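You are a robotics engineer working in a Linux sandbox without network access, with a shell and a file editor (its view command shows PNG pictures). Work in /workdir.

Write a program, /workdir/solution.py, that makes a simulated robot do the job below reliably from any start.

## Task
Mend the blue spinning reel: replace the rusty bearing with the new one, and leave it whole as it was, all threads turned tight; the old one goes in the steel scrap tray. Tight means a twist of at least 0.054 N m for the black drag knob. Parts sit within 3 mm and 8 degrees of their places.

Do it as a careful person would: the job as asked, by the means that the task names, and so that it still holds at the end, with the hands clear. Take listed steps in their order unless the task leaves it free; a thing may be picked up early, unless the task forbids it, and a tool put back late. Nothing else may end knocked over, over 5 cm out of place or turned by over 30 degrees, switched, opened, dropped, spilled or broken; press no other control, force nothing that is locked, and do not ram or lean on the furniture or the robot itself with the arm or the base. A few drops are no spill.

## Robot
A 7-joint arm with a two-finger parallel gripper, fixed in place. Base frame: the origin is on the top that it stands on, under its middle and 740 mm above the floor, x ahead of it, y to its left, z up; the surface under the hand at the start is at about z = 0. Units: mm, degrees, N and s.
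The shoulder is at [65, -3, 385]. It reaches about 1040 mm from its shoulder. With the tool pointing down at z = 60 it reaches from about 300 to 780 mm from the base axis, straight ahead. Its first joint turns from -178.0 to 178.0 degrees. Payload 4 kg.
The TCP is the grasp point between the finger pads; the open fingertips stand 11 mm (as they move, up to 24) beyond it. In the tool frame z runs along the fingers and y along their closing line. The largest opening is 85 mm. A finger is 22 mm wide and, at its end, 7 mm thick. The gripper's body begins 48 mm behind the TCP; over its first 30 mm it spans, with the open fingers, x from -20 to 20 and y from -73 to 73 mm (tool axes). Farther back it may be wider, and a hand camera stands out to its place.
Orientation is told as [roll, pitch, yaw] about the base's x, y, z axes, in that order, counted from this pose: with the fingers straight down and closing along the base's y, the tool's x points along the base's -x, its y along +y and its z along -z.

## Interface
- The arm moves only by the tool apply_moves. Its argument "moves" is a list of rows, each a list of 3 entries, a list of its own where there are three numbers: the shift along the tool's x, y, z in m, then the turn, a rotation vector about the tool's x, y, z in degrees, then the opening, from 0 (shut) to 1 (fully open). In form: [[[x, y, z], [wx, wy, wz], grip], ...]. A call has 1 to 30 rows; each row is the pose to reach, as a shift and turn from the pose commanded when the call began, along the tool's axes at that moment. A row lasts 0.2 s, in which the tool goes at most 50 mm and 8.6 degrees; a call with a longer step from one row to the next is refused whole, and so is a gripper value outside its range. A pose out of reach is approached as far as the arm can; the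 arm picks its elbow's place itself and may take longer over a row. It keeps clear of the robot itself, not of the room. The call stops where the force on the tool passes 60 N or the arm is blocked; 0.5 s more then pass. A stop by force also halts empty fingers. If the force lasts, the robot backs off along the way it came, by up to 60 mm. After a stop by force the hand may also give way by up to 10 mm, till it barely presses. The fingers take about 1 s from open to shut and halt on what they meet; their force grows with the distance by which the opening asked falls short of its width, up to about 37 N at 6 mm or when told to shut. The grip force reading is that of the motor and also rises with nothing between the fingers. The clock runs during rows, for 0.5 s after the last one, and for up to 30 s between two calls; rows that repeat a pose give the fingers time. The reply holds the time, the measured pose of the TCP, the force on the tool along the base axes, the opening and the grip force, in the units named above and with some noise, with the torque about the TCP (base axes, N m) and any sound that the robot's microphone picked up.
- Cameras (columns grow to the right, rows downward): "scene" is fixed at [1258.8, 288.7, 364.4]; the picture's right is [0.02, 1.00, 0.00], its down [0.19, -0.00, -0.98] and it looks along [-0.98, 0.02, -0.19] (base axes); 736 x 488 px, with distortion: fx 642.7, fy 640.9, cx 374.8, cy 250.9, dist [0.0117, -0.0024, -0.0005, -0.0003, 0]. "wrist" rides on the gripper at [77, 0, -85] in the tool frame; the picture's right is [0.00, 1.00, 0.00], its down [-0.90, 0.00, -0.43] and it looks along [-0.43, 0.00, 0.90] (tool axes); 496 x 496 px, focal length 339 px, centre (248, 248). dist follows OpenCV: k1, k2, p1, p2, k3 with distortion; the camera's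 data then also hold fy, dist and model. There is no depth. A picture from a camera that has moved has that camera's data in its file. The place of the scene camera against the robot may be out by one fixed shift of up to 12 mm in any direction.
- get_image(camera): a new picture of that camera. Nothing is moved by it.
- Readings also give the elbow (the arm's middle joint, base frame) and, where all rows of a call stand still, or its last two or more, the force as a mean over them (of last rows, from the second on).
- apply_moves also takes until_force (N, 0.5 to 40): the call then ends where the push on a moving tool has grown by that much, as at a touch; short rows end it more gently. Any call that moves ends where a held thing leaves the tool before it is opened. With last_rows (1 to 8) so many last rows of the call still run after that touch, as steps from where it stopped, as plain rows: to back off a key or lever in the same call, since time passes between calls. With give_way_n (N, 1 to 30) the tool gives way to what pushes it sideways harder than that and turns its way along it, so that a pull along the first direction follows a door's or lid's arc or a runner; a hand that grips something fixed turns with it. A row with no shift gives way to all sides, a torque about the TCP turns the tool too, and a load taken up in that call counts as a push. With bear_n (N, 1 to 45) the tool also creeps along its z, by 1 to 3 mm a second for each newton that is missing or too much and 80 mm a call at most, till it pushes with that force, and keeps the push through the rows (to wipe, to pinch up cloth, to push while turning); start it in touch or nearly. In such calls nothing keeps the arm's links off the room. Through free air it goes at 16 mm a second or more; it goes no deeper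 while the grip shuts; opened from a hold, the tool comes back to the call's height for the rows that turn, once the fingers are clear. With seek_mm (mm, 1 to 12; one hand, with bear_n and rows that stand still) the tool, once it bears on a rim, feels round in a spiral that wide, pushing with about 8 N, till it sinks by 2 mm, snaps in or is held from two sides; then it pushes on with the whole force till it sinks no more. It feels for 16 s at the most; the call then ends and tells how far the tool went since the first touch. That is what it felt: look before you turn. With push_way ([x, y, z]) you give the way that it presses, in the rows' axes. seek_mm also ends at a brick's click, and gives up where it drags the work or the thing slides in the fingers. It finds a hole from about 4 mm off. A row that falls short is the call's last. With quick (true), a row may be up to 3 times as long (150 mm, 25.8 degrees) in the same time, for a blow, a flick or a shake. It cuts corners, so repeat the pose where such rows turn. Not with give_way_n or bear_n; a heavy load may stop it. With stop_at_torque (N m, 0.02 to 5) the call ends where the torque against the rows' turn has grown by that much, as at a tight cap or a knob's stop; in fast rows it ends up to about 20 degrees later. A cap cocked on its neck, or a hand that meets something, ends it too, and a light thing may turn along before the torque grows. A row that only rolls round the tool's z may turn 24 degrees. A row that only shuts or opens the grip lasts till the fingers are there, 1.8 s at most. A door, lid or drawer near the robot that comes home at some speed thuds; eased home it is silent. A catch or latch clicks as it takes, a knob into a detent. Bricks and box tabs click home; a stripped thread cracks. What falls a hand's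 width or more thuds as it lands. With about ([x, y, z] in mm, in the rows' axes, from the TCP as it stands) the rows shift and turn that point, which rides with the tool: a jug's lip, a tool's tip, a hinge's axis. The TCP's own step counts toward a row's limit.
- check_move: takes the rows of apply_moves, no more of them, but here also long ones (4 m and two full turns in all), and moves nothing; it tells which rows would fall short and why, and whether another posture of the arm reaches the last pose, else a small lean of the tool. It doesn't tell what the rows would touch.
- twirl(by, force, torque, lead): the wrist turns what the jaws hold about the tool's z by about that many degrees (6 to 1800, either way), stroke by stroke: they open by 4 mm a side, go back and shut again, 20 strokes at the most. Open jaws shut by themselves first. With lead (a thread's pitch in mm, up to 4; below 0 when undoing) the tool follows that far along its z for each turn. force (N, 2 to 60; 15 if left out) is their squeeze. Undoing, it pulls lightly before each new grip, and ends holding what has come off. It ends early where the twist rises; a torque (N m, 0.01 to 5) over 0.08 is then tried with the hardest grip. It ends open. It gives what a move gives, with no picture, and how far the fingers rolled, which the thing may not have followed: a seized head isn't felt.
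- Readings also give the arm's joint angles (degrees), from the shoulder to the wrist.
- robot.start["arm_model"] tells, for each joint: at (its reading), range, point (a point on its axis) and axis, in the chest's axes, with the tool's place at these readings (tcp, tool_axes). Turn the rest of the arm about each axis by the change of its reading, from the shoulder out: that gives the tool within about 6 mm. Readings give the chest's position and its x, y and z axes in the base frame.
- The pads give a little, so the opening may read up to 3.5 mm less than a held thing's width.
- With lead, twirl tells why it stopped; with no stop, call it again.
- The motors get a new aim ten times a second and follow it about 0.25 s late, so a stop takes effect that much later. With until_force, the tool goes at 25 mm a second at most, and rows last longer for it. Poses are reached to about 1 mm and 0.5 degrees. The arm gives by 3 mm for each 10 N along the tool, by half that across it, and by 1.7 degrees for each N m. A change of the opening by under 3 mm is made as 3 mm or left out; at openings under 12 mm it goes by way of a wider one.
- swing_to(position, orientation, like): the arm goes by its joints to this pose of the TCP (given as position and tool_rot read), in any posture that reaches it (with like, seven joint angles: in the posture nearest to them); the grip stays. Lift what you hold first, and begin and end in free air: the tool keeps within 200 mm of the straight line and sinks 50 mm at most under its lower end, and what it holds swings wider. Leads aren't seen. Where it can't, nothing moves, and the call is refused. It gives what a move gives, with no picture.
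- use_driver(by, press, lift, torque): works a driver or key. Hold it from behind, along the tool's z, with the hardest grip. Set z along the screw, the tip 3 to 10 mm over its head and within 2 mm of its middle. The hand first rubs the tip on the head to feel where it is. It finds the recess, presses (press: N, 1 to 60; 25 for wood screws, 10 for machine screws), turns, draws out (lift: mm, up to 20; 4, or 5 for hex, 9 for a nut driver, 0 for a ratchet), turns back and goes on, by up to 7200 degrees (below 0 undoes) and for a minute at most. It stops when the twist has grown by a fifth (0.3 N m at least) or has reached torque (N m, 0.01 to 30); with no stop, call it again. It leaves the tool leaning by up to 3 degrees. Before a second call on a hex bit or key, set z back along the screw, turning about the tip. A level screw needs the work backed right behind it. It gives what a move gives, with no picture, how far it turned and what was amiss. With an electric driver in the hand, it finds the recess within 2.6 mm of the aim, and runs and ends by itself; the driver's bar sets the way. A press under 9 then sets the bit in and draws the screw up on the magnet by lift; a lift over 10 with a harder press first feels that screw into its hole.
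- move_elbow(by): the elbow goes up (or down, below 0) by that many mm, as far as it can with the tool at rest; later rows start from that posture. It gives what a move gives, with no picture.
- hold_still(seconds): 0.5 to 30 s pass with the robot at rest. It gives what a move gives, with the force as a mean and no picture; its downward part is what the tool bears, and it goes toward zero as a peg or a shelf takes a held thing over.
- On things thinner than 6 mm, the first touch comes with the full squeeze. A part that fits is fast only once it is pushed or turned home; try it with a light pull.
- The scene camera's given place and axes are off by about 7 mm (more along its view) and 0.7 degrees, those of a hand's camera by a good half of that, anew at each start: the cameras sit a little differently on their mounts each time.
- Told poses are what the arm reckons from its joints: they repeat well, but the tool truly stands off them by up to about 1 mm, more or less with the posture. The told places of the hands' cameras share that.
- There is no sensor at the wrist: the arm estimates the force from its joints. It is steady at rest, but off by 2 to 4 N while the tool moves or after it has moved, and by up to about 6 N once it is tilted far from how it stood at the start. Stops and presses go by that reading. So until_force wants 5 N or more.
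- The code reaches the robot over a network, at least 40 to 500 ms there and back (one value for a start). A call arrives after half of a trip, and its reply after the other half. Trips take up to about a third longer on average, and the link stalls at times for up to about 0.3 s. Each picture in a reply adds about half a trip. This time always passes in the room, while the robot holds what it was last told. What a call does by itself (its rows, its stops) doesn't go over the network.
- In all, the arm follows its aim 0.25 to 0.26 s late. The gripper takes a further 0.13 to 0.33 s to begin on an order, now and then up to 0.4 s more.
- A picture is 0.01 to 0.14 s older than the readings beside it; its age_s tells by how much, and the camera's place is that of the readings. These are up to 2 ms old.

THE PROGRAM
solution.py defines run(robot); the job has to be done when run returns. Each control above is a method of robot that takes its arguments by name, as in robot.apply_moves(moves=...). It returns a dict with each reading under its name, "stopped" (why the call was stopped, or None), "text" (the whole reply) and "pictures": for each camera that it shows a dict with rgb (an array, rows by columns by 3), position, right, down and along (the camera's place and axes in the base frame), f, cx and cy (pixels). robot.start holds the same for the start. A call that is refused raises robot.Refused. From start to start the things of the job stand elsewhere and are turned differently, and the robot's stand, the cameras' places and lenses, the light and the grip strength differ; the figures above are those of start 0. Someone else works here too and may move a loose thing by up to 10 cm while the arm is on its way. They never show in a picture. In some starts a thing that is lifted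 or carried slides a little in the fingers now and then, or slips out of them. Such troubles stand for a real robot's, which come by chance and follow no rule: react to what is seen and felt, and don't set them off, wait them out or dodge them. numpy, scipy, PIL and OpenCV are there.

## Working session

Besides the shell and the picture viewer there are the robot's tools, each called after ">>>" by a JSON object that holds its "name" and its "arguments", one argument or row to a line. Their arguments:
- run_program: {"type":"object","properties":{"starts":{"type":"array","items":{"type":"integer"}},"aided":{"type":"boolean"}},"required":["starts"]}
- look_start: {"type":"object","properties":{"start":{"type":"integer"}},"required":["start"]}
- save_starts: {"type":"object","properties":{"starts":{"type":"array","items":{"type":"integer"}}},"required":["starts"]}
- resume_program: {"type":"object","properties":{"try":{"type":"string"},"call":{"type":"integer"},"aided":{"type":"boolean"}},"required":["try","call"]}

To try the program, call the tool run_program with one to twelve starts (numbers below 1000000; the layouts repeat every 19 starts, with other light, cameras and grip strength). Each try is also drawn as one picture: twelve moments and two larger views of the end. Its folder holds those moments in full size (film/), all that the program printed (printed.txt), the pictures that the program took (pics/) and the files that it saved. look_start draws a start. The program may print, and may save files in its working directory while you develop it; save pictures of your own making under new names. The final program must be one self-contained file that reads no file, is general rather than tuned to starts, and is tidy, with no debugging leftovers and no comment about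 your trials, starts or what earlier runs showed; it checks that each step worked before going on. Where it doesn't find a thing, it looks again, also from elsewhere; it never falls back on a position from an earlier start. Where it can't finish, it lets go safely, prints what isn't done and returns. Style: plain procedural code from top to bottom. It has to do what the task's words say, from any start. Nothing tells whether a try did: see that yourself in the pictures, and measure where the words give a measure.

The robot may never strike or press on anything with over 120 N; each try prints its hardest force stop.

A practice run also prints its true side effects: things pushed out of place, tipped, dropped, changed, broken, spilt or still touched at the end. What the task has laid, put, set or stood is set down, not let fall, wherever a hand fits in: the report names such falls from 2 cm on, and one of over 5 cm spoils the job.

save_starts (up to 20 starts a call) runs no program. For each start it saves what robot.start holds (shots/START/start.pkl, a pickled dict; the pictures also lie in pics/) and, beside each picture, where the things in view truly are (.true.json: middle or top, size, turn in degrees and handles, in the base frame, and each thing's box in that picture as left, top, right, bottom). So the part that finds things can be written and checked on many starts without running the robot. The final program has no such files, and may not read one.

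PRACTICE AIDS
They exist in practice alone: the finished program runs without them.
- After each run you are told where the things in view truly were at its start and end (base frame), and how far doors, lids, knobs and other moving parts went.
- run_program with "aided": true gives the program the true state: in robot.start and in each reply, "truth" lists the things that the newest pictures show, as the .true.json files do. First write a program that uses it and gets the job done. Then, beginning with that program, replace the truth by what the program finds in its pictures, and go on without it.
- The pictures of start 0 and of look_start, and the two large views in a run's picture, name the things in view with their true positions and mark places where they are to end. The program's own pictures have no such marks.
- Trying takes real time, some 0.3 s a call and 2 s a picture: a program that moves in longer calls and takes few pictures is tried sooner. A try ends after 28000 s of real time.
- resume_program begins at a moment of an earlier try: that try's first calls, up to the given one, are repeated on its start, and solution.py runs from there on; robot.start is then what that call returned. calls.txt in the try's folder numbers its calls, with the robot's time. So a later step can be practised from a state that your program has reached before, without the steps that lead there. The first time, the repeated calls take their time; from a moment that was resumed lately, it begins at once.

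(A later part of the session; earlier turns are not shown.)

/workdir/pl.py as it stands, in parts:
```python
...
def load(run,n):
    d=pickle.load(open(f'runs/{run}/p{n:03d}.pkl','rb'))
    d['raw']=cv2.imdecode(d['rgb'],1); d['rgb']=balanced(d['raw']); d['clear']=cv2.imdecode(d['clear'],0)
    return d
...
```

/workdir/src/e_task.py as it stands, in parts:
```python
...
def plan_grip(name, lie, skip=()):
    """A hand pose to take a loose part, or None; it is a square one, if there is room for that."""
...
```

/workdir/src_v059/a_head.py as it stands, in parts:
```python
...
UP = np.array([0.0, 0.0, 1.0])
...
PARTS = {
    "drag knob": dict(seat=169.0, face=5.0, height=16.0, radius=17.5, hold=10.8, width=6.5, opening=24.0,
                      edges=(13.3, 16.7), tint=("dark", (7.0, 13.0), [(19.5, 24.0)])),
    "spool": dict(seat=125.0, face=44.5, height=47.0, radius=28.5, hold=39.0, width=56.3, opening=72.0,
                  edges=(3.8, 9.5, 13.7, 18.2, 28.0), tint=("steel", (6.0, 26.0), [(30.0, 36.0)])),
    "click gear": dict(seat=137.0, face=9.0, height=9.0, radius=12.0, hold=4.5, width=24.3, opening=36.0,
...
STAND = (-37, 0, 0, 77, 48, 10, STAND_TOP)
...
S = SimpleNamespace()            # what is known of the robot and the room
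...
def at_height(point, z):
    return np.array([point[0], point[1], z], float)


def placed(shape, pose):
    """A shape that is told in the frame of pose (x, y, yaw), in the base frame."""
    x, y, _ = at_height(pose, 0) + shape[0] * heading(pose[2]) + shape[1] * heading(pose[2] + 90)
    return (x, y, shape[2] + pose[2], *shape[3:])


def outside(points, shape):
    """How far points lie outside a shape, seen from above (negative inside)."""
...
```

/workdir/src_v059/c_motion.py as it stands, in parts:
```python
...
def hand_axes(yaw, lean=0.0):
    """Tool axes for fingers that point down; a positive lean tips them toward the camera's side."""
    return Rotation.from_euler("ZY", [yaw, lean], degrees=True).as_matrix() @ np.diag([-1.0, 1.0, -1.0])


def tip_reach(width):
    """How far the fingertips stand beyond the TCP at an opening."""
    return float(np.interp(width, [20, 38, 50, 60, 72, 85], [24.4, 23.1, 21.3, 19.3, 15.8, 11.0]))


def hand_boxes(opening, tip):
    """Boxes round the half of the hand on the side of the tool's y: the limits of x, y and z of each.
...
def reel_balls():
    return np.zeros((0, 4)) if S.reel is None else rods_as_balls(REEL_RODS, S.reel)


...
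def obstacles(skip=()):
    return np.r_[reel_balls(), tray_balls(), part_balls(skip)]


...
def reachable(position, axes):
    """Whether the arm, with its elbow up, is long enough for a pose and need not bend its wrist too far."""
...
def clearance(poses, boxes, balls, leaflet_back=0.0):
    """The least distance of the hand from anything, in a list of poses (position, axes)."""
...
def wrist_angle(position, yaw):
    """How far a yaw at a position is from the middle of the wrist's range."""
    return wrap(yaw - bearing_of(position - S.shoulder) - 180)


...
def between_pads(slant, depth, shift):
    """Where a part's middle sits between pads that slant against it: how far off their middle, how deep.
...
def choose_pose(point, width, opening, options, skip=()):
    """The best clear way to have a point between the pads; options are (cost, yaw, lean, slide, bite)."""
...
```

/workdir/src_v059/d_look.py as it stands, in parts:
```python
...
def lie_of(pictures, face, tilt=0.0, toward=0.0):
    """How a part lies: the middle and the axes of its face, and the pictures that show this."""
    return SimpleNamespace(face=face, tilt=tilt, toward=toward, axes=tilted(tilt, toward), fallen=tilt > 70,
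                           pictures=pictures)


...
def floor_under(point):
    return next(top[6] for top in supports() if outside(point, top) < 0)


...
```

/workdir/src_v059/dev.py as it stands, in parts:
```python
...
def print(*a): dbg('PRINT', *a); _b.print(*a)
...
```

View /workdir/runs/060_start535/film.png

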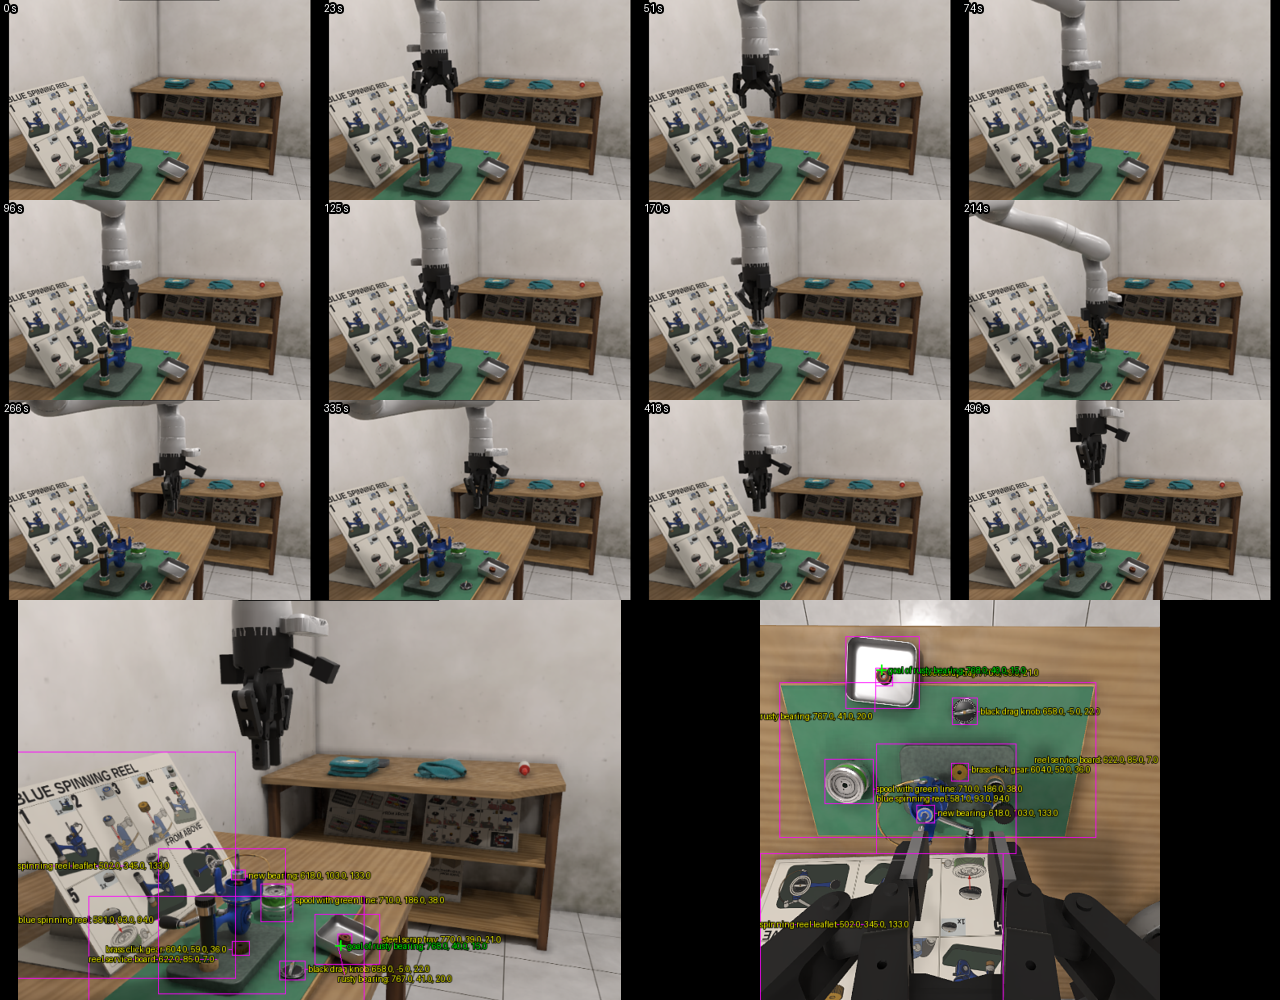

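View /workdir/runs/060_start541/film.png

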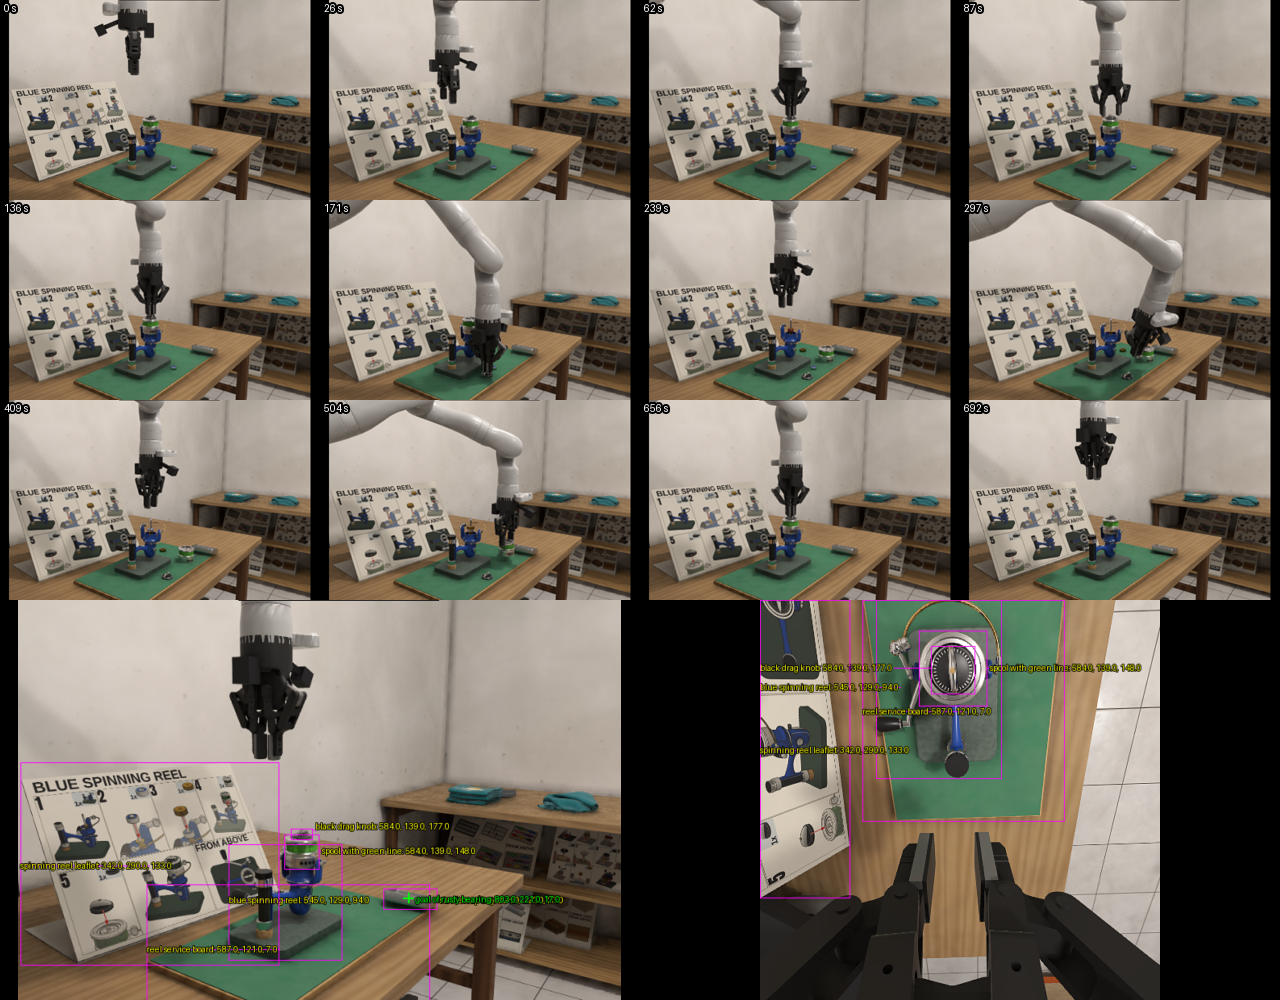

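```bash
cd /workdir; sed -n 421,530p solution.py; sed -n 1100,1285p solution.py; cat pl.py
```

```text
    return rods_as_balls([(4, [(x, y, z) for x, y in corners]) for z in (TRAY_TOP - 10, TRAY_TOP + 1)], S.tray)


def obstacles(skip=()):
    return np.r_[reel_balls(), tray_balls(), part_balls(skip)]


def supports():
    """The flat tops that a part may lie on, the highest first."""
    tray = [] if S.tray is None else [placed((*box(TRAY_HALF, -3, 8), TRAY_FLOOR), S.tray)]
    return [placed(STAND, S.reel), *tray, placed((*box(BOARD_HALF), BOARD_TOP), S.board), (*disc(5000), 0.0)]


def reachable(position, axes):
    """Whether the arm, with its elbow up, is long enough for a pose and need not bend its wrist too far."""
    upper_arm, forearm, hand = S.links
    to_wrist = position - hand * axes[:, 2] - S.shoulder
    distance = np.linalg.norm(to_wrist)
    if not 300 < distance < upper_arm + forearm - 9:
        return False
    droop = np.arccos((distance ** 2 + forearm ** 2 - upper_arm ** 2) / (2 * distance * forearm))
    slope = np.arcsin(to_wrist[2] / distance) - droop
    return (np.cos(slope) * heading(bearing_of(to_wrist)) + np.sin(slope) * UP) @ axes[:, 2] > np.cos(np.radians(111))


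def travel_height():
    return TRAVEL_Z + (22 if S.held and S.held.name == "spool" else 0)


def way_in(position, yaw, lean):
    """The two places by which the hand comes to a pose: upright over everything, and leaning behind the pose."""
    way = hand_axes(yaw, lean)[:, 2]
    entry = position - way * min(110, (position[2] - travel_height()) / way[2])
    return within_reach(at_height(entry, travel_height())), entry


def past_leaflet(points):
    """How far points lie beyond the nearest line on which the leaflet's foot may stand."""
    return (points - at_height(S.reel, 0)) @ heading(S.reel[2] + 90) - LEAFLET_FOOT


def clearance(poses, boxes, balls, leaflet_back=0.0):
    """The least distance of the hand from anything, in a list of poses (position, axes)."""
    corners = np.array([corner for limits in boxes for corner in itertools.product(*limits)])
    corners = np.r_[corners, corners * (1, -1, 1), corners * (1, 0, 1)]
    points = np.concatenate([position + corners @ axes.T for position, axes in poses])
    margins = np.tile(np.where(corners[:, 2] < -45, 7.0, 0.7), len(poses))     # only fingers come close to a top
    least = 50.0
    for top in supports():
        low = points[:, 2] < top[6] + margins
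        if low.any():
            least = min(least, outside(points[low], top).min() * 4)
    for shape in LEAFLET_SHAPES:
        beside = outside(points - leaflet_back * heading(S.reel[2] + 90), placed(shape, S.reel))
        least = min(least, np.maximum(beside, points[:, 2] - shape[6]).min())
    for position, axes in poses:
        if least > 0:
            local = (balls[:, :3] - position) @ axes
            local[:, 1] = np.abs(local[:, 1])
            apart = np.maximum(np.maximum(boxes[..., 0] - local[:, None], local[:, None] - boxes[..., 1]), 0)
            least = min(least, (np.linalg.norm(apart, axis=-1) - balls[:, 3:]).min())
    return least


def wrist_angle(position, yaw):
    """How far a yaw at a position is from the middle of the wrist's range."""
    return wrap(yaw - bearing_of(position - S.shoulder) - 180)


def unwound(position, yaw):
    """The same yaw, counted so that turning to it stays within the wrist's range."""
    return bearing_of(position - S.shoulder) + 180 + wrist_angle(position, yaw)


def between_pads(slant, depth, shift):
    """Where a part's middle sits between pads that slant against it: how far off their middle, how deep.

    The pads' lowest corner is then depth under the part's middle, and nearly under it if they slant much;
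    a shift moves that corner away along the part's face.
    """
    angle = np.radians(abs(slant))
    behind = min(11.0, 2.4 / np.tan(2 * angle + 1e-6)) + shift
    return (np.sign(slant) * (behind * np.cos(angle) + depth * np.sin(angle) - 11),
            depth * np.cos(angle) - behind * np.sin(angle))


def choose_pose(point, width, opening, options, skip=()):
    """The best clear way to have a point between the pads; options are (cost, yaw, lean, slide, bite)."""
    tip = tip_reach(width)
    boxes, balls = hand_boxes(opening, tip), obstacles(skip)
    back = max(0, past_leaflet(point) + 0.4 * width)         # the leaflet stands behind whatever lies on the table
    options = [(cost + 0.04 * abs(unwound(point, yaw) - S.yaw) + 4 * max(0, abs(wrist_angle(point, yaw)) - 142), yaw, *rest)
               for cost, yaw, *rest in options if abs(wrist_angle(point, yaw)) < 166]
    best, best_cost = None, np.inf
    for cost, yaw, lean, slide, bite in sorted(options):
        if cost >= best_cost:
            break
        axes = hand_axes(yaw, lean)
        offset = -axes @ (slide, 0, tip - bite)
        if not reachable(point + offset, axes) or clearance([(point + offset, axes)], boxes, balls, back) <= 0:
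            continue
        top, entry = way_in(point + offset, yaw, lean)
        poses = [(position, axes) for position in np.linspace(point + offset, entry, 5)]
        poses += [(entry + share * (top - entry), hand_axes(yaw, (1 - share) * lean)) for share in (0.25, 0.5, 0.75, 1)]
        room = clearance(poses, boxes, balls, back)
        cost += 2 * max(0, 15 - room) + 8 * max(0, 5 - room)
        if room > 0 and cost < best_cost and all(reachable(*pose) for pose in poses):
            best_cost = cost
            best = SimpleNamespace(offset=offset, yaw=yaw, lean=lean, slide=slide, bite=bite, room=room, cost=cost)
    return best

def slant_to(lie, yaw, lean):
    """How far a hand leans from standing square to a part's face."""
    return wrap(lean - np.degrees(np.arctan2(lie.axes[:, 2] @ heading(yaw), lie.axes[2, 2])))


def grip_options(name, lie, yaws):
    """The ways to have a loose part between the pads, each with its cost; a square grip is the cheapest."""
    options = []
    for yaw, lean in itertools.product(yaws, np.arange(-60, 61, 7.5)):
        slant, twist = slant_to(lie, yaw, lean), abs(lie.axes[:, 2] @ heading(yaw + 90))
        if (abs(slant) > 62 and not lie.fallen) or twist > (0.2 if lie.fallen and name != "spool" else 0.08):
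            continue
        for depth, shift in ((3.0, 0), (1.5, 0), (3.0, 6), (3.0, 11)):
            slide, bite = (-np.sign(lean) * shift, 2 * depth) if lie.fallen else between_pads(slant, depth, shift)
            askew = bool(lie.tilt or lean or depth < 3 or shift)
            cost = 45 * askew + 0.4 * abs(slant) + 2 * max(0, abs(slant) - 90) + 10 * (3 - depth) + 5 * shift
            cost += 200 * max(0, twist - 0.08)
            if name in ("click gear", "spool"):              # as it was set down, so that it goes back as it was
                cost += 38 * (askew or abs(wrap(yaw - S.parked_at.get(name, yaw))) > 1)
            cost += sum(max(0, 60 - 2 * np.hypot(wrap(yaw - a), lean - b)) for a, b in S.failed_grips)
            if not shift or (abs(slide) < 8.5 and bite > -1.5):
                options.append((cost, yaw, lean, slide, bite))
    return options


def plan_grip(name, lie, skip=()):
    """A hand pose to take a loose part, or None; it is a square one, if there is room for that."""
    part = PARTS[name]
    all_round = (lie.toward if lie.tilt else S.parked_at.get(name, 0.0)) + np.arange(0, 360, 5)
    holds = [(0, lie, all_round, part["height"] / 2 if lie.fallen else part["hold"], part["width"], part["opening"])]
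    if name == "drag knob":                                  # by its fin, or else by its rim
        fin = fin_direction(lie.pictures[-1], lie.face)
        holds = [(0, lie, (fin, fin + 180), *holds[0][3:])] * (not lie.fallen) + [(70, lie, all_round, *KNOB_RIM)]
    if name == "spool" and lie.tilt == 90:                   # or else by its ends; it is set down on its side then
        holds += [(200, lie_of(lie.pictures, lie.face), (lie.toward - 90, lie.toward + 90), *SPOOL_ENDS)]
    grips = []
    for extra, taken_as, yaws, hold, width, opening in holds:
        if not grips or grips[0].cost > extra:
            point = lie.face + (hold - part["face"]) * lie.axes[:, 2]
            grip = choose_pose(point, width, opening, grip_options(name, taken_as, yaws), (name, *skip))
            if grip:
                vars(grip).update(cost=grip.cost + extra, hold=hold, width=width, opening=opening,
                                  slant=slant_to(taken_as, grip.yaw, grip.lean),
                                  square=not (extra or lie.tilt or grip.lean) and grip.bite == 3)
                grips.append(grip)
    return min(grips, key=lambda grip: grip.cost, default=None)


def part_in_the_way(name, lie):
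    """The parked part that may cover another, or without which there would be room to grip it; or None."""
    gaps = {other: math.dist(place, S.last_seen[name]) - PARTS[other]["radius"]
            for other, place in S.places.items() if other not in (name, "rusty bearing")}
    for other in sorted(gaps, key=gaps.get):
        grip = lie and plan_grip(name, lie, (other,))
        if (grip and grip.room > 3) or (lie is None and gaps[other] < 15):
            return other
    return None


def find_grip(name):
    """Find a loose part and plan a grip on it; tells how it lies and the grip, each None if there is none."""
    lie = find_part(name)
    return lie, lie and plan_grip(name, lie)


def pick_up(name, may_make_room=True):
    """Find a loose part and take hold of it; it may not sit square in the fingers."""
    part = PARTS[name]
    lie, grip = find_grip(name)
    other = may_make_room and not (grip and grip.room > 3) and part_in_the_way(name, lie)
    if other:
        print(f"The {other} is in the way of the {name}; parking it elsewhere.")
        pick_up(other, may_make_room=False)
        S.held.square = False
        put_down()
        lie, grip = find_grip(name)
    if lie is None:
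        raise GiveUp(f"the {name} was not found")
    if grip is None:
        raise Setback(f"there is no room to grip the {name}")
    way = hand_axes(grip.yaw, grip.lean)[:, 2]
    to_grip = (grip.hold - part["face"]) * lie.axes[:, 2] + grip.offset
    come_before(lie.face + to_grip, grip.yaw, grip.lean, 55, grip.opening)
    see_again(name, lie)
    if name == "drag knob" and grip.square:
        move(S.aim, S.yaw + wrap(fin_direction(lie.pictures[-1], lie.face) - S.yaw, 180))
    position = lie.face + to_grip
    free = reach_for(position - (part["height"] - grip.hold + 8) * way)
    if free:                                                 # the fingertips are now just over the part
        see_again(name, lie)
        if math.dist(lie.face + to_grip, position) > 3:
            raise Setback(f"the {name} has moved")
    S.failed_grips.append((grip.yaw, grip.lean))
    if not (free and reach_for(position)):
        S.tray_is_stale = True
        raise Setback(f"the fingers met something beside the {name}")
    close_on(name, lie.face[2] - part["face"], grip.width, grip.square)
    vars(S.held).update(lean=grip.slant, slide=grip.slide, bite=grip.bite, hold=grip.hold)
    if not grip.lean:
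        move(S.aim + 25 * UP, step=8)
    elif not (reach_for(S.aim + 2 * UP) and reach_for(S.aim - 50 * way, 9.0)):
        let_go()
        raise Setback(f"the {name} caught on something")
    S.failed_grips.clear()


def free_spot():
    """A place on the board for the held part, near the shaft and apart from other things, with a hand pose."""
    held, part = S.held, PARTS[S.held.name]
    offsets = grid(220, 10).reshape(-1, 2)
    spots = at_height(S.board, BOARD_TOP) + offsets @ (heading(S.board[2]), heading(S.board[2] + 90))
    spots = spots[outside(spots, placed(box(BOARD_HALF), S.board)) < -part["radius"] - 6]
    cost = np.linalg.norm(spots[:, :2] - S.reel[:2], axis=1)
    cost += 60 * (outside(spots, placed(LEAFLET_SHAPES[0], S.reel)) < 75)
    apart = 46 if held.name == "spool" else 30
    gaps = [(gap_to(spots, [ball]), max(apart, ball[3] + 3)) for ball in part_balls()]
    gaps += [(gap_to(spots, reel_balls()), 14 if held.square else 50),
             (outside(spots, placed(STAND, S.reel)), 14 if abs(held.lean) < 45 else 32),
             (outside(spots, placed(box(TRAY_HALF), S.tray)), apart)]
    if not held.square:
        cost += 150 * (np.linalg.norm((spots - S.last_seen[held.name])[:, :2], axis=1) < 30)
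    for gap, wanted in gaps:
        cost += 5 * np.maximum(wanted + part["radius"] - gap, 0) + 1e4 * (gap < part["radius"] + 6)

    yaws = S.yaw + np.arange(-180, 180, 15)
    square_grips = [(0, yaw, 0.0, 0.0, 3.0) for yaw in yaws]
    leans = np.sign(held.lean) * np.arange(min(abs(held.lean), 60), -0.1, -7.5)
    best = None
    for index in np.argsort(cost)[:150]:
        if cost[index] > 1e4 or (best and cost[index] > best[0]):
            break
        pose = choose_pose(spots[index] + part["hold"] * UP, part["width"], part["opening"], square_grips)
        if pose is None or pose.room < (6 if held.square else 9):
            continue                                         # it could not be picked up squarely from there
        point = spots[index] + held.hold * UP
        for lean in [] if held.square else leans:            # what slant is left, the part loses as it is let go
            slant = np.radians(abs(lean - held.lean))
            height = max(held.hold * np.cos(slant), (held.hold - part["height"]) * np.cos(slant))
            point = spots[index] + (height + part["radius"] * np.sin(slant)) * UP
            options = [(np.degrees(slant), yaw, lean, held.slide, held.bite) for yaw in yaws]
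            pose = choose_pose(point + 3 * UP, held.width, held.width + 12, options)
            if pose:
                break
        if pose and (not best or cost[index] + 3 * pose.cost < best[0]):
            best = (cost[index] + 3 * pose.cost, spots[index], point + pose.offset, pose)
    if best is None:
        raise GiveUp(f"there is no room on the board for the {held.name}")
    return best[1:]


def put_down():
    """Set the held part down on a free place of the board."""
    name, radius = S.held.name, PARTS[S.held.name]["radius"]
    for _ in range(6):
        spot, position, pose = free_spot()
        travel(within_reach(at_height(spot + 30 * heading(pose.yaw) * (name == "spool"), travel_height())), pose.yaw)
        picture = snap()
        colours, seen, points = flat_view(picture, spot, radius + 20, 1.0)
        seen &= (outside(points, (*spot[:2], 0, 0, 0, radius + 14)) < 0) & ~hidden(picture, points, obstacles())
        seen &= (outside(points, placed(box(BOARD_HALF), S.board)) < -7) & (outside(points, placed(STAND, S.reel)) > 8)
        taken = (tint(colours, "mat") < 0.2) & seen & (colours.min(axis=-1) > 0)
        if taken.sum() < 50:
            early = 7 if S.held.square else 14
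            come_before(position + early * UP, pose.yaw, pose.lean, 45)
            if lower(position, early, 8):
                let_go()
                S.places[name] = S.last_seen[name] = spot
                withdraw()
                return
        S.blocked.append((*spot[:2], BOARD_TOP + 15, radius + 10))
        S.tray_is_stale = True
    raise Setback(f"no free place was found for the {name}")


def fetch(name):
    """Pick a loose part up so that it sits square in the fingers, by way of a free place if need be."""
    for _ in range(4):
        pick_up(name)
        if S.held.square:
            return
        put_down()
    raise Setback(f"the {name} could not be gripped squarely")


def grip_position():
import pickle,glob,re
exec(''.join(open(f).read() for f in sorted(glob.glob('src/[a-e]_*.py'))))
np.set_printoptions(suppress=True, precision=2, linewidth=200)
def dbg(*a): pass
def keep(p): pass
def load(run,n):
    d=pickle.load(open(f'runs/{run}/p{n:03d}.pkl','rb'))
    d['raw']=cv2.imdecode(d['rgb'],1); d['rgb']=balanced(d['raw']); d['clear']=cv2.imdecode(d['clear'],0)
    return d
def tr(d,key):
    for t in d['truth'] or []:
        if key in t['name'] and 'centre' in t: return t
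def state(d):
    S.reel=d['reel']; S.board=d['board']; S.tray=d['tray']; S.places=d['places']; S.blocked=[]
def show(ims,name,nc=6):
    h=max(i.shape[0] for i in ims);w=max(i.shape[1] for i in ims); nr=(len(ims)+nc-1)//nc
    M=np.zeros((nr*h,nc*w,3),np.uint8)
    for k,i in enumerate(ims): M[k//nc*h:k//nc*h+i.shape[0],k%nc*w:k%nc*w+i.shape[1]]=np.clip(i,0,255)
    cv2.imwrite(name,M[...,::-1])
import json
def loadp(run,n):
    f=f'runs/{run}/pics/{n:03d}_wrist'; j=json.load(open(f+'.json'))
    raw=cv2.imread(f+'.png')[...,::-1].copy(); d={k:np.array(v,float) if isinstance(v,list) else v for k,v in j.items()}
    clear=np.ones(raw.shape[:2],np.uint8); clear[440:]=0
    return dict(d,raw=raw,rgb=balanced(raw),clear=clear,error=np.zeros(6))
```

```bash
cd /workdir && python3 verify.py 060 536:548,103,672,229 537:511,-166,661,-146 539:620,103,712,206 540:490,365,340,345 541:584,139,804,222 542:490,365,354,342 602:491,365,362,384 7013:619,102,713,189 12345:548,33,640,153 88001:549,174,760,165 654321:490,365,448,511
cat > t49.py <<'EOF'
exec(open('pl.py').read())
import time
st=pickle.load(open('shots/3/start.pkl','rb')); j=np.array(st['arm_model']['point'])+st['chest position']
S.shoulder=at_height(j[0],j[1][2]); S.links=np.linalg.norm(np.diff([*j[1::2],st['position']],axis=0),axis=1)
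S.reel=np.array([618.5,103,45.]); S.board=np.array([622,85,45.]); S.tray=np.array([770,39,-141.]); S.blocked=[]; S.held=None; S.yaw=135.; S.failed_grips=[]; S.parked_at={}
S.places={'spool':np.array([710,186,14.]),'drag knob':np.array([658,-5,14.])}
name='click gear'; part=PARTS[name]; face=np.array([604,59,41.])
lie=lie_of([],face); print(plan_grip(name,lie))
point=face-4.5*UP; tip=tip_reach(part['width']); boxes,balls=hand_boxes(part['opening'],tip),obstacles((name,))
print('rows yaw, columns lean; clearance of the end pose, * = out of reach')
leans=np.arange(15,61,7.5)
for yaw in range(90,190,5):
    row=[]
    for lean in leans:
        best=-99
        for depth,shift in ((3.0,0),(1.5,0),(3.0,6),(3.0,11)):
            slide,bite=between_pads(lean,depth,shift)
            if shift and not(abs(slide)<8.5 and bite>-1.5): continue
            axes=hand_axes(yaw,lean); pos=point-axes@(slide,0,tip-bite)
            best=max(best,clearance([(pos,axes)],boxes,balls))
        row.append('%6.1f%s'%(best,' ' if reachable(pos,axes) else '*'))
    print(yaw,''.join(row), 'wrist',round(wrist_angle(point,yaw)))
print(hand_axes(135,45)[:,2])
EOF
python3 t49.py
```

```text
None
rows yaw, columns lean; clearance of the end pose, * = out of reach
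90  -31.0  -31.0  -31.0  -31.0  -31.0   -2.8  -35.0  wrist -96
95  -31.0  -31.0  -31.0  -31.0  -31.0  -18.0  -35.0  wrist -91
100  -31.0  -31.0  -31.0  -31.0   -3.7  -31.2  -49.0  wrist -86
105  -31.0  -31.0  -31.0  -31.0   -3.7  -42.2  -61.0  wrist -81
110  -31.0  -31.0  -31.0  -31.0   -3.7  -42.7  -70.7  wrist -76
115  -31.0  -31.0  -31.0  -31.0   -3.7  -42.7  -77.9  wrist -71
120  -31.0  -31.0  -31.0  -31.0   -3.7  -42.7  -82.7  wrist -66
125  -31.0  -31.0  -31.0  -31.0   -3.7  -42.7  -84.9  wrist -61
130  -31.0  -31.0  -31.0  -30.6   -3.7  -42.7  -84.5  wrist -56
135  -31.0  -31.0  -31.0  -27.8   -3.7  -42.7  -81.6  wrist -51
140  -31.0  -31.0  -29.2  -24.9   -3.7  -42.7  -84.5  wrist -46
145  -31.0  -31.0  -25.9  -24.0   -3.7  -42.7  -84.9  wrist -41
150  -31.0  -31.0  -23.6  -23.4   -3.7  -42.7  -82.7  wrist -36
155  -31.0  -27.7  -21.6  -21.0   -3.7  -42.7  -77.9  wrist -31
160  -27.4  -24.0  -19.7  -18.7   -3.7  -42.7  -70.7  wrist -26
165  -24.6  -21.1  -17.8  -16.3   -3.7  -42.2  -61.0  wrist -21
170  -23.1  -19.6  -15.2  -14.0   -3.7  -31.2  -49.0  wrist -16
175  -20.5  -17.4  -14.0  -14.0  -14.0  -18.0  -35.0  wrist -11
180  -17.5  -14.2  -14.0  -14.0  -14.0   -2.8  -35.0  wrist -6
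185  -14.2  -14.4  -14.4  -14.0  -14.0  -14.0  -24.6  wrist -1
[ 0.5  -0.5  -0.71]
```

View /workdir/m.png

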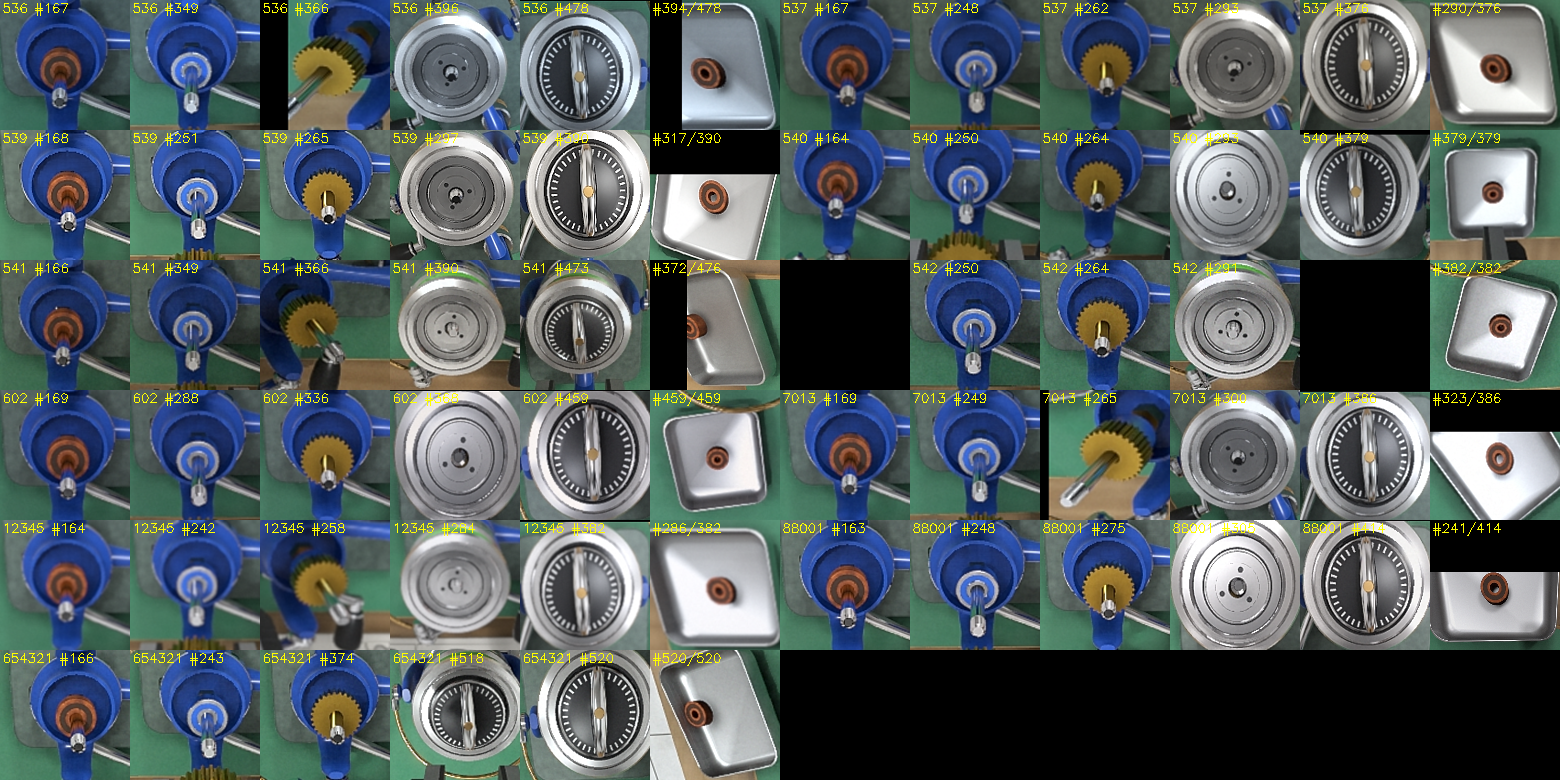

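```bash
cd /workdir && python3 - <<'EOF'
s=open('t49.py').read()
s=s[:s.index("print('rows yaw")]+'''
for sign,y0 in ((-1,135),(1,315)):
  leans=sign*np.arange(22.5,68,7.5); print('leans',leans)
  for yaw in range(y0-45,y0+40,5):
    row=[]
    for lean in leans:
        best=-99
        for depth,shift in ((3.0,0),(1.5,0),(3.0,6),(3.0,11)):
            slide,bite=between_pads(lean,depth,shift)
            if shift and not(abs(slide)<8.5 and bite>-1.5): continue
            axes=hand_axes(yaw,lean); pos=point-axes@(slide,0,tip-bite)
            best=max(best,clearance([(pos,axes)],boxes,balls))
        row.append('%6.1f%s'%(best,' ' if reachable(pos,axes) else '*'))
    print(yaw,''.join(row), 'wrist',round(wrist_angle(point,yaw)))
'''
open('t49.py','w').write(s)
EOF
python3 t49.py; sed -n 795,1000p solution.py
```

```text
None
leans [-22.5 -30.  -37.5 -45.  -52.5 -60.  -67.5]
90  -14.0  -14.0  -14.0  -11.3  -11.3  -99.0  -99.0  wrist -96
95  -14.0  -14.0  -12.4  -11.0   -9.5  -99.0  -99.0  wrist -91
100  -14.0  -11.0  -11.0  -10.5   -7.6  -99.0  -99.0  wrist -86
105  -13.0  -11.0  -11.0   -7.1   -4.9  -99.0  -99.0  wrist -81
110  -11.0   -8.9   -8.6   -5.4   -1.3  -99.0  -99.0  wrist -76
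115   -9.8   -5.8   -5.9   -3.7   -3.1  -99.0  -99.0* wrist -71
120   -8.1   -3.3   -6.3   -5.1   -4.7  -99.0* -99.0* wrist -66
125  -10.0   -4.3   -8.8   -7.3   -5.8  -99.0* -99.0* wrist -61
130  -10.0   -7.6  -10.9   -9.6   -7.8* -99.0* -99.0* wrist -56
135  -10.0  -10.0  -12.4  -11.5  -10.0* -99.0* -99.0* wrist -51
140  -10.4  -10.0  -13.0  -12.6* -11.6* -99.0* -99.0* wrist -46
145  -13.6  -11.2  -13.1  -12.9* -12.5* -99.0* -99.0* wrist -41
150  -16.9  -11.8  -12.6  -12.5* -12.4* -99.0* -99.0* wrist -36
155  -19.4  -14.6  -13.4  -11.9* -31.0* -99.0* -99.0* wrist -31
160  -21.4  -17.4  -15.9* -12.0* -67.9* -99.0* -99.0* wrist -26
165  -25.1  -19.4  -18.3* -15.0* -41.0* -99.0* -99.0* wrist -21
170  -28.8  -21.3  -20.7* -17.7* -54.4* -99.0* -99.0* wrist -16
leans [22.5 30.  37.5 45.  52.5 60.  67.5]
270  -29.6  -16.5  -14.0  -11.3  -11.3  -11.3  -10.9  wrist 84
275  -30.1  -17.2  -12.4  -11.0   -9.5   -8.7   -6.4  wrist 89
280  -30.8  -18.1  -11.0  -10.5   -7.6   -4.9   -1.6  wrist 94
285  -31.0  -19.1  -11.0   -7.1   -4.9   -0.7    3.2  wrist 99
290  -28.3  -20.0   -9.0   -5.4   -1.3   -0.1    1.1  wrist 104
295  -25.3  -20.0   -9.9   -3.7   -3.1   -2.1   -0.8* wrist 109
300  -22.4  -19.3  -10.6   -5.1   -4.7   -3.7*  -2.6* wrist 114
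305  -19.9  -18.2  -11.0   -7.3   -5.8   -5.1*  -4.1* wrist 119
310  -17.5  -16.8  -11.4   -9.6   -7.8*  -6.0*  -5.3* wrist 124
315  -14.9  -15.4  -12.4  -11.5  -10.0*  -8.1*  -6.3* wrist 129
320  -13.8  -13.9  -13.0  -12.6* -11.6* -10.1*  -8.5* wrist 134
325  -13.6  -12.6  -13.1  -12.9* -12.5* -11.5* -10.2* wrist 139
330  -16.9  -11.8  -12.6  -12.5* -12.4* -12.1* -11.4* wrist 144
335  -19.4  -14.6  -13.4  -11.9* -11.9* -11.9* -11.8* wrist 149
340  -21.4  -17.4  -15.9* -12.0* -11.5* -11.5* -11.5* wrist 154
345  -25.1  -19.4  -18.3* -15.0* -11.5* -11.5* -11.5* wrist 159
350  -28.8  -21.3  -20.7* -17.7* -14.2* -11.8* -11.8* wrist 164
    """Look for the tray where it was last, then all round; a second look from above confirms it."""
    pictures = []
    for spot in ([] if S.tray is None else [at_height(S.tray, BOARD_TOP)]) + 2 * tour():
        pictures.append(look_at(spot, 10, 300, pictures[-8:-7]))
        score, pose = fit_tray(pictures[-1], spot, 200)
        if score > 0.5 and np.linalg.norm(pose[:2] - spot[:2]) > 40:
            score, pose = fit_tray(look_at(at_height(pose, BOARD_TOP), 8, 300), pose, 60)
        if score > 0.55:
            S.tray = pose
            return
    raise GiveUp("the scrap tray was not found")


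def likely_places(picture, name, near, thorough):
    """Where in a picture a loose part may lie, the likeliest first."""
    part = PARTS[name]
    circles, contrast, points = face_scores(picture, name, at_height(near, BOARD_TOP + part["face"]), 190, 1.0)
    score = np.minimum(circles, 0.6) + 0.6 * contrast
    colours, seen, _ = flat_view(picture, at_height(near, BOARD_TOP + part["face"]), 190, 1.0)
    radius = np.linalg.norm(grid(2 * part["radius"], 1.0), axis=-1) / part["radius"]

    def patch_of(colour):
        shade = tint(colours, colour)
        return mean_within(shade, seen, radius < 0.9) - 2 * mean_within(shade, seen, (radius > 1.5) & (radius < 2))

    patch = patch_of("line" if name == "spool" else part["tint"][0])
    if thorough and name == "new bearing":                   # its rim is plain steel, like much else
        patch = np.maximum(patch, patch_of("steel") - 0.3)
    score = np.maximum(score, np.minimum(0.3 + 1.5 * patch, 0.6) + 0.02 * patch)   # a patch may be the part aslant
    off_limits = hidden(picture, points[::2, ::2], reel_balls())
    off_limits |= outside(points[::2, ::2], placed(LEAFLET_SHAPES[0], S.reel)) < -max(10, past_leaflet(near) + 20)
    off_limits |= outside(points[::2, ::2], placed(box(BOARD_HALF), S.board)) > 130
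    score *= ~off_limits.repeat(2, axis=0).repeat(2, axis=1)[:len(score), :len(score)]
    for ball in part_balls(skip=(name,)):
        score[gap_to(points, [ball]) < 0] *= 0.8
    places = []
    while len(places) < 3 and score.max() > 0.45:
        value, place = peak(score, points)
        places.append(place)
        score[np.linalg.norm(points - place, axis=-1) < part["radius"] + 12] = 0
    return places


def scores_at(pictures, name, face, axes):
    """How well a face fits each picture: by its circles, and by its colour."""
    maps = [face_scores(picture, name, face, 0.5, 0.5, axes) for picture in pictures]
    return [circles[1, 1] for circles, _, _ in maps], [contrast[1, 1] for _, contrast, _ in maps]


def is_part(pictures, name, face, axes):
    """Whether a fitted face is the part's: its circles in every picture, its colour in one at least."""
    circles, contrast = scores_at(pictures, name, face, axes)
    if name == "drag knob":                                  # the grey stand may be as dark as the knob
        return min(circles) > 0.25 and np.mean(circles) > (0.38 if max(contrast) > 0.3 else 0.52)
    if name == "spool" and min(circles) > 0.38:              # and as grey as the spool
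        return True
    return min(circles) > 0.18 and np.mean(circles) > 0.3 and max(contrast) > 0.25


def lie_of(pictures, face, tilt=0.0, toward=0.0):
    """How a part lies: the middle and the axes of its face, and the pictures that show this."""
    return SimpleNamespace(face=face, tilt=tilt, toward=toward, axes=tilted(tilt, toward), fallen=tilt > 70,
                           pictures=pictures)


def flat_lie(pictures, name, near):
    """The best fit of a part that lies flat, on a known top unless it clearly does not, and its score."""
    score, face = fit_distance(pictures, name, near, 5, range(-20, 29, 2), 0.7)
    for top in supports():
        z = top[6] + PARTS[name]["face"]
        resting_score, resting = fit_face(pictures, name, in_sight(pictures[0], face, z), 3)
        if outside(resting, top) < 3 and (-4 < z - face[2] < 7 or resting_score > score - 0.08):
            return score, lie_of(pictures, resting)
    return score, lie_of(pictures, in_sight(pictures[0], face, face[2] + 1.5))


def slanted_lie(pictures, name, near):
    """The best fit of a part that lies aslant, in the two pictures that face it most, and its score."""
    def fit_at(centre, reach, rises, tilt, toward, step):
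        axes = tilted(tilt, toward)
        facing = sorted(pictures, key=lambda picture: -sight(picture, centre) @ axes[:, 2])[:2]
        score, face = fit_face(facing, name, centre, reach, rises, axes, step)
        return score, lie_of(facing, face, tilt, toward)

    fits = [fit_at(in_sight(pictures[0], near, z), 8, (0,), tilt, toward, 1.0)
            for tilt, toward, z in itertools.product((20, 40, 60), range(0, 360, 30), range(8, 50, 4))]
    for spread in (10, 4):
        _, lie = max(fits, key=lambda found: found[0])
        fits = [fit_at(lie.face, 3, (-1.5, 0, 1.5), lie.tilt + spread * a, lie.toward + spread * b, 0.7)
                for a, b in itertools.product((-1, 0, 1), (-2, -1, 0, 1, 2))]
    score, lie = max(fits, key=lambda found: found[0])
    return score, lie


def floor_under(point):
    return next(top[6] for top in supports() if outside(point, top) < 0)


def upturned_knob(pictures, near):
    """How the knob lies if its plain underside faces up; else None."""
    _, under = slanted_lie(pictures, "knob's underside", near)
    if np.min(scores_at(under.pictures, "knob's underside", under.face, under.axes)) < 0.45:
        return None
    face = under.face - PARTS["drag knob"]["face"] * under.axes[:, 2]
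    return lie_of(under.pictures, face, 180 - under.tilt * (under.tilt > 12), under.toward + 180)


def upturned_spool(pictures, near):
    """How the spool lies if it stands on its head, from the rim of its skirt; else None."""
    part = PARTS["spool"]
    _, rim = fit_face(pictures, "spool's skirt", in_sight(pictures[0], near, floor_under(near) + part["height"]), 12)
    circles, contrast = scores_at(pictures, "spool's skirt", rim, np.eye(3))
    return lie_of(pictures, rim - part["face"] * UP, 180.0) if min(circles) > 0.4 and min(contrast) > 0.3 else None


def toppled_spool(picture, near):
    """How the spool lies if it is on its side, from the band of its line beside its steel skirt; else None."""
    part, floor = PARTS["spool"], floor_under(near)
    colours, seen, points = flat_view(picture, at_height(near, floor + part["radius"] + 14), 75, 1.0)
    line, band, skirt = tint(colours, "line"), (10, 0, 0, 7, 24, 0), (-12, 0, 0, 10, 22, 0)
    layers = [(line, seen, 1, band, None), (line, seen, -1, (*band[:5], 6), band),
              (tint(colours, "steel"), seen, 0.5, skirt, None)]
    _, pose = fit_outline(layers, points, 1.0, 42, range(0, 360, 8))
    score, pose = fit_outline(layers, points, 1.0, 42, pose[2] + np.arange(-5, 5.1, 1))
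    face = at_height(pose, floor + part["radius"] - 1) + (part["face"] - part["height"] / 2) * heading(pose[2])
    return lie_of([picture], face, 90.0, pose[2]) if score > 1.0 else None


def standing_part(name, near):
    """How a small part lies if it stands on its rim, from its outline and a look at a face; else None."""
    part, picture = PARTS[name], look_at(near, 0)
    colours, seen, points = flat_view(picture, at_height(near, floor_under(near) + 1.7 * part["radius"]), 30, 0.7)
    shade = tint(colours, "steel" if name == "new bearing" else part["tint"][0])
    rim = (0, 0, 0, part["height"] / 2, part["radius"] - 1, 0)
    score, pose = fit_outline([(shade, seen, 1, rim, None), (shade, seen, -1, (*rim[:5], 5), rim)],
                              points, 0.7, 18, range(0, 180, 5))
    middle = at_height(pose, floor_under(pose) + part["radius"])
    for toward in (pose[2], pose[2] + 180) if score > 0.4 else ():
        picture, axes = look_at(middle, 30, side=heading(toward)), tilted(90, toward)
        _, face = fit_face([picture], name, middle + part["height"] / 2 * heading(toward), 5, axes=axes)
        circles, _ = scores_at([picture], name, face, axes)
        if sight(picture, face) @ axes[:, 2] > 0.25 and circles[0] > 0.22:
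            return lie_of([picture], in_sight(picture, face, middle[2]), 90.0, toward)
    return None


def examine(name, place, picture):
    """Look at a likely place from more sides; tells how the part lies there, or None if it is not there."""
    pictures = [picture, look_at(place, 24, unlike=[picture])]
    score, lie = flat_lie(pictures, name, place)
    flat = is_part(pictures, name, lie.face, lie.axes)
    circles, _ = scores_at(pictures, name, lie.face, lie.axes)
    if name == "spool":
        upturned = np.mean(circles) < 0.4 and upturned_spool(pictures, place)
        return upturned or (lie if flat else toppled_spool(look_at(place, 0), place))
    finless = name == "drag knob" and min(abs(fin_edges(view, lie.face)) for view in pictures) < 0.07
    if flat and score > 0.8 and min(circles) > 0.7 * max(circles) and not (finless or S.failed_grips):
        return lie                                           # with less, a part that leans could look flat
    for _ in range(2):
        pictures.append(look_at(place, 30, unlike=pictures[1:], apart=0.8))
    upturned = finless and upturned_knob(pictures, place)
    if upturned:
        return upturned
    slanted_score, slanted = slanted_lie(pictures, name, place)
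    flat_score, _ = fit_face(slanted.pictures, name, lie.face, 3, (-2, 0, 2), step=0.7)
    if slanted.tilt > 12 and slanted_score > max(flat_score + 0.12, 0.6):
        if is_part(slanted.pictures, name, slanted.face, slanted.axes):
            return slanted
    elif flat:
        return lie
    return None if name == "drag knob" else standing_part(name, place)


def find_part(name):
    """Look for a loose part where it was last, then all round; tells how it lies.

    The leaflet's foot is searched last, since the leaflet shows drawings of the parts.
    """
    pictures, tried = [], []
    foot = [at_height(placed((u, LEAFLET_FOOT + 35, 0), S.reel), BOARD_TOP) for u in (-140, 0, 140)]
    searches = [(S.last_seen[name], True)] if name in S.last_seen else []
    searches += [(spot, False) for spot in 2 * tour()] + [(spot, True) for spot in tour() + foot]
    for spot, thorough in searches:
        pictures.append(look_at(spot, 2, unlike=pictures[-8:-7]))
        for place in likely_places(pictures[-1], name, spot, thorough):
            if sum(np.linalg.norm(place - other) < 12 for other in tried) >= 2:
                continue
            tried.append(place)
            lie = examine(name, place, pictures[-1])
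            if lie:
                middle = lie.face - (PARTS[name]["face"] - PARTS[name]["height"] / 2) * lie.axes[:, 2]
                S.places[name] = S.last_seen[name] = middle - PARTS[name]["height"] / 2 * UP
                return lie
    S.places.pop(name, None)
    return None


def see_again(name, lie):
    """Make sure that a part still lies where it did, if the camera has a view of its face, and refine its place."""
    picture = snap()
    in_view = sight(picture, lie.face) @ lie.axes[:, 2] > 0.7 and not hidden(picture, lie.face, reel_balls() + (0, 0, 0, 5))
    if in_view and not lie.fallen:
        _, face = fit_face([picture], name, lie.face, 5, axes=lie.axes)
        if not is_part([picture, lie.pictures[-1]], name, face, lie.axes):
            raise Setback(f"the {name} is no longer where it was")
        lie.face, lie.pictures = face, [*lie.pictures, picture]
```

```bash
cd /workdir && nproc && cat > t50.py <<'EOF'
import os; os.environ['OMP_NUM_THREADS']='1'; os.environ['OPENBLAS_NUM_THREADS']='1'
exec(open('pl.py').read())
import sys, multiprocessing as mp
st=pickle.load(open('shots/3/start.pkl','rb')); j=np.array(st['arm_model']['point'])+st['chest position']
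S.shoulder=at_height(j[0],j[1][2]); S.links=np.linalg.norm(np.diff([*j[1::2],st['position']],axis=0),axis=1)
S.blocked=[]; S.held=None; S.failed_grips=[]; S.parked_at={}; S.places={}; S.tray=None
name='click gear'; part=PARTS[name]
def level(a):
    reel,u,v=a; S.reel=np.array(reel,float); S.board=np.array([*placed((-10,-15,0),S.reel)[:2],reel[2]]); S.yaw=reel[2]+90
    p=at_height(placed((u,v,0),S.reel),0); d=outside(p,placed(STAND,S.reel))
    if 0<d<12: return ' '
    z=floor_under(p); point=p+(z+4.5)*UP
    if (np.linalg.norm(reel_balls()[:,:3]-point,axis=1)-reel_balls()[:,3]).min()<5 or np.hypot(u+95,v)<26: return ' '
    def ok(leans,opening):
        opts=[]
        for yaw in range(0,360,5):
            for lean in leans:
                for depth,shift in ((3.0,0),(1.5,0),(3.0,6),(3.0,11)):
                    slide,bite=between_pads(lean,depth,shift)
                    if not shift or (abs(slide)<8.5 and bite>-1.5): opts.append((yaw,lean,slide,bite))
        tip=tip_reach(part['width']); boxes,balls=hand_boxes(opening,tip),reel_balls()
        O=np.array(opts); A=Rotation.from_euler('ZY',O[:,:2],degrees=True).as_matrix()@np.diag([-1.,1,-1])
        P=point-np.einsum('nij,nj->ni',A,np.c_[O[:,2],0*O[:,2],tip-O[:,3]])
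        L=np.einsum('nbi,nij->nbj',balls[None,:,:3]-P[:,None],A); L[...,1]=abs(L[...,1]); c=np.full(len(O),50.)
        for b in boxes: c=np.minimum(c,(np.linalg.norm(np.maximum(np.maximum(b[:,0]-L,L-b[:,1]),0),axis=-1)-balls[:,3]).min(axis=1))
        for i in np.argsort(-c):
            if c[i]<=0: return False
            if choose_pose(point,part['width'],opening,[(0,*opts[i])]): return True
        return False
    if ok(np.arange(-60,61,7.5),36): return '.'
    if ok([67.5],36): return 'a'
    if ok([75],36): return 'b'
    if ok(np.arange(-60,76,7.5),31): return 'n'
    return '#'
if __name__=='__main__':
    us=range(-130,71,10); vs=range(100,-91,-10)
    with mp.Pool() as pool:
        out=[]
        for reel in ((619,103,45),(477,244,45),(490,365,180),(510,-165,0)):
            r=pool.map(level,[(reel,u,v) for v in vs for u in us]); out.append([' '.join(r[i*len(us):(i+1)*len(us)]) for i in range(len(vs))])
            print(reel,{k:r.count(k) for k in '.abn#'},flush=True)
    for i,v in enumerate(vs): print('%4d '%v,' | '.join(o[i] for o in out))
EOF
time timeout 560 python3 t50.py
```

```text
2
(619, 103, 45) {'.': 147, 'a': 0, 'b': 0, 'n': 2, '#': 143}
(477, 244, 45) {'.': 178, 'a': 1, 'b': 0, 'n': 3, '#': 133}
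(490, 365, 180) {'.': 172, 'a': 0, 'b': 0, 'n': 4, '#': 142}
real	9m20.012s
user	0m0.316s
sys	0m0.039s
```

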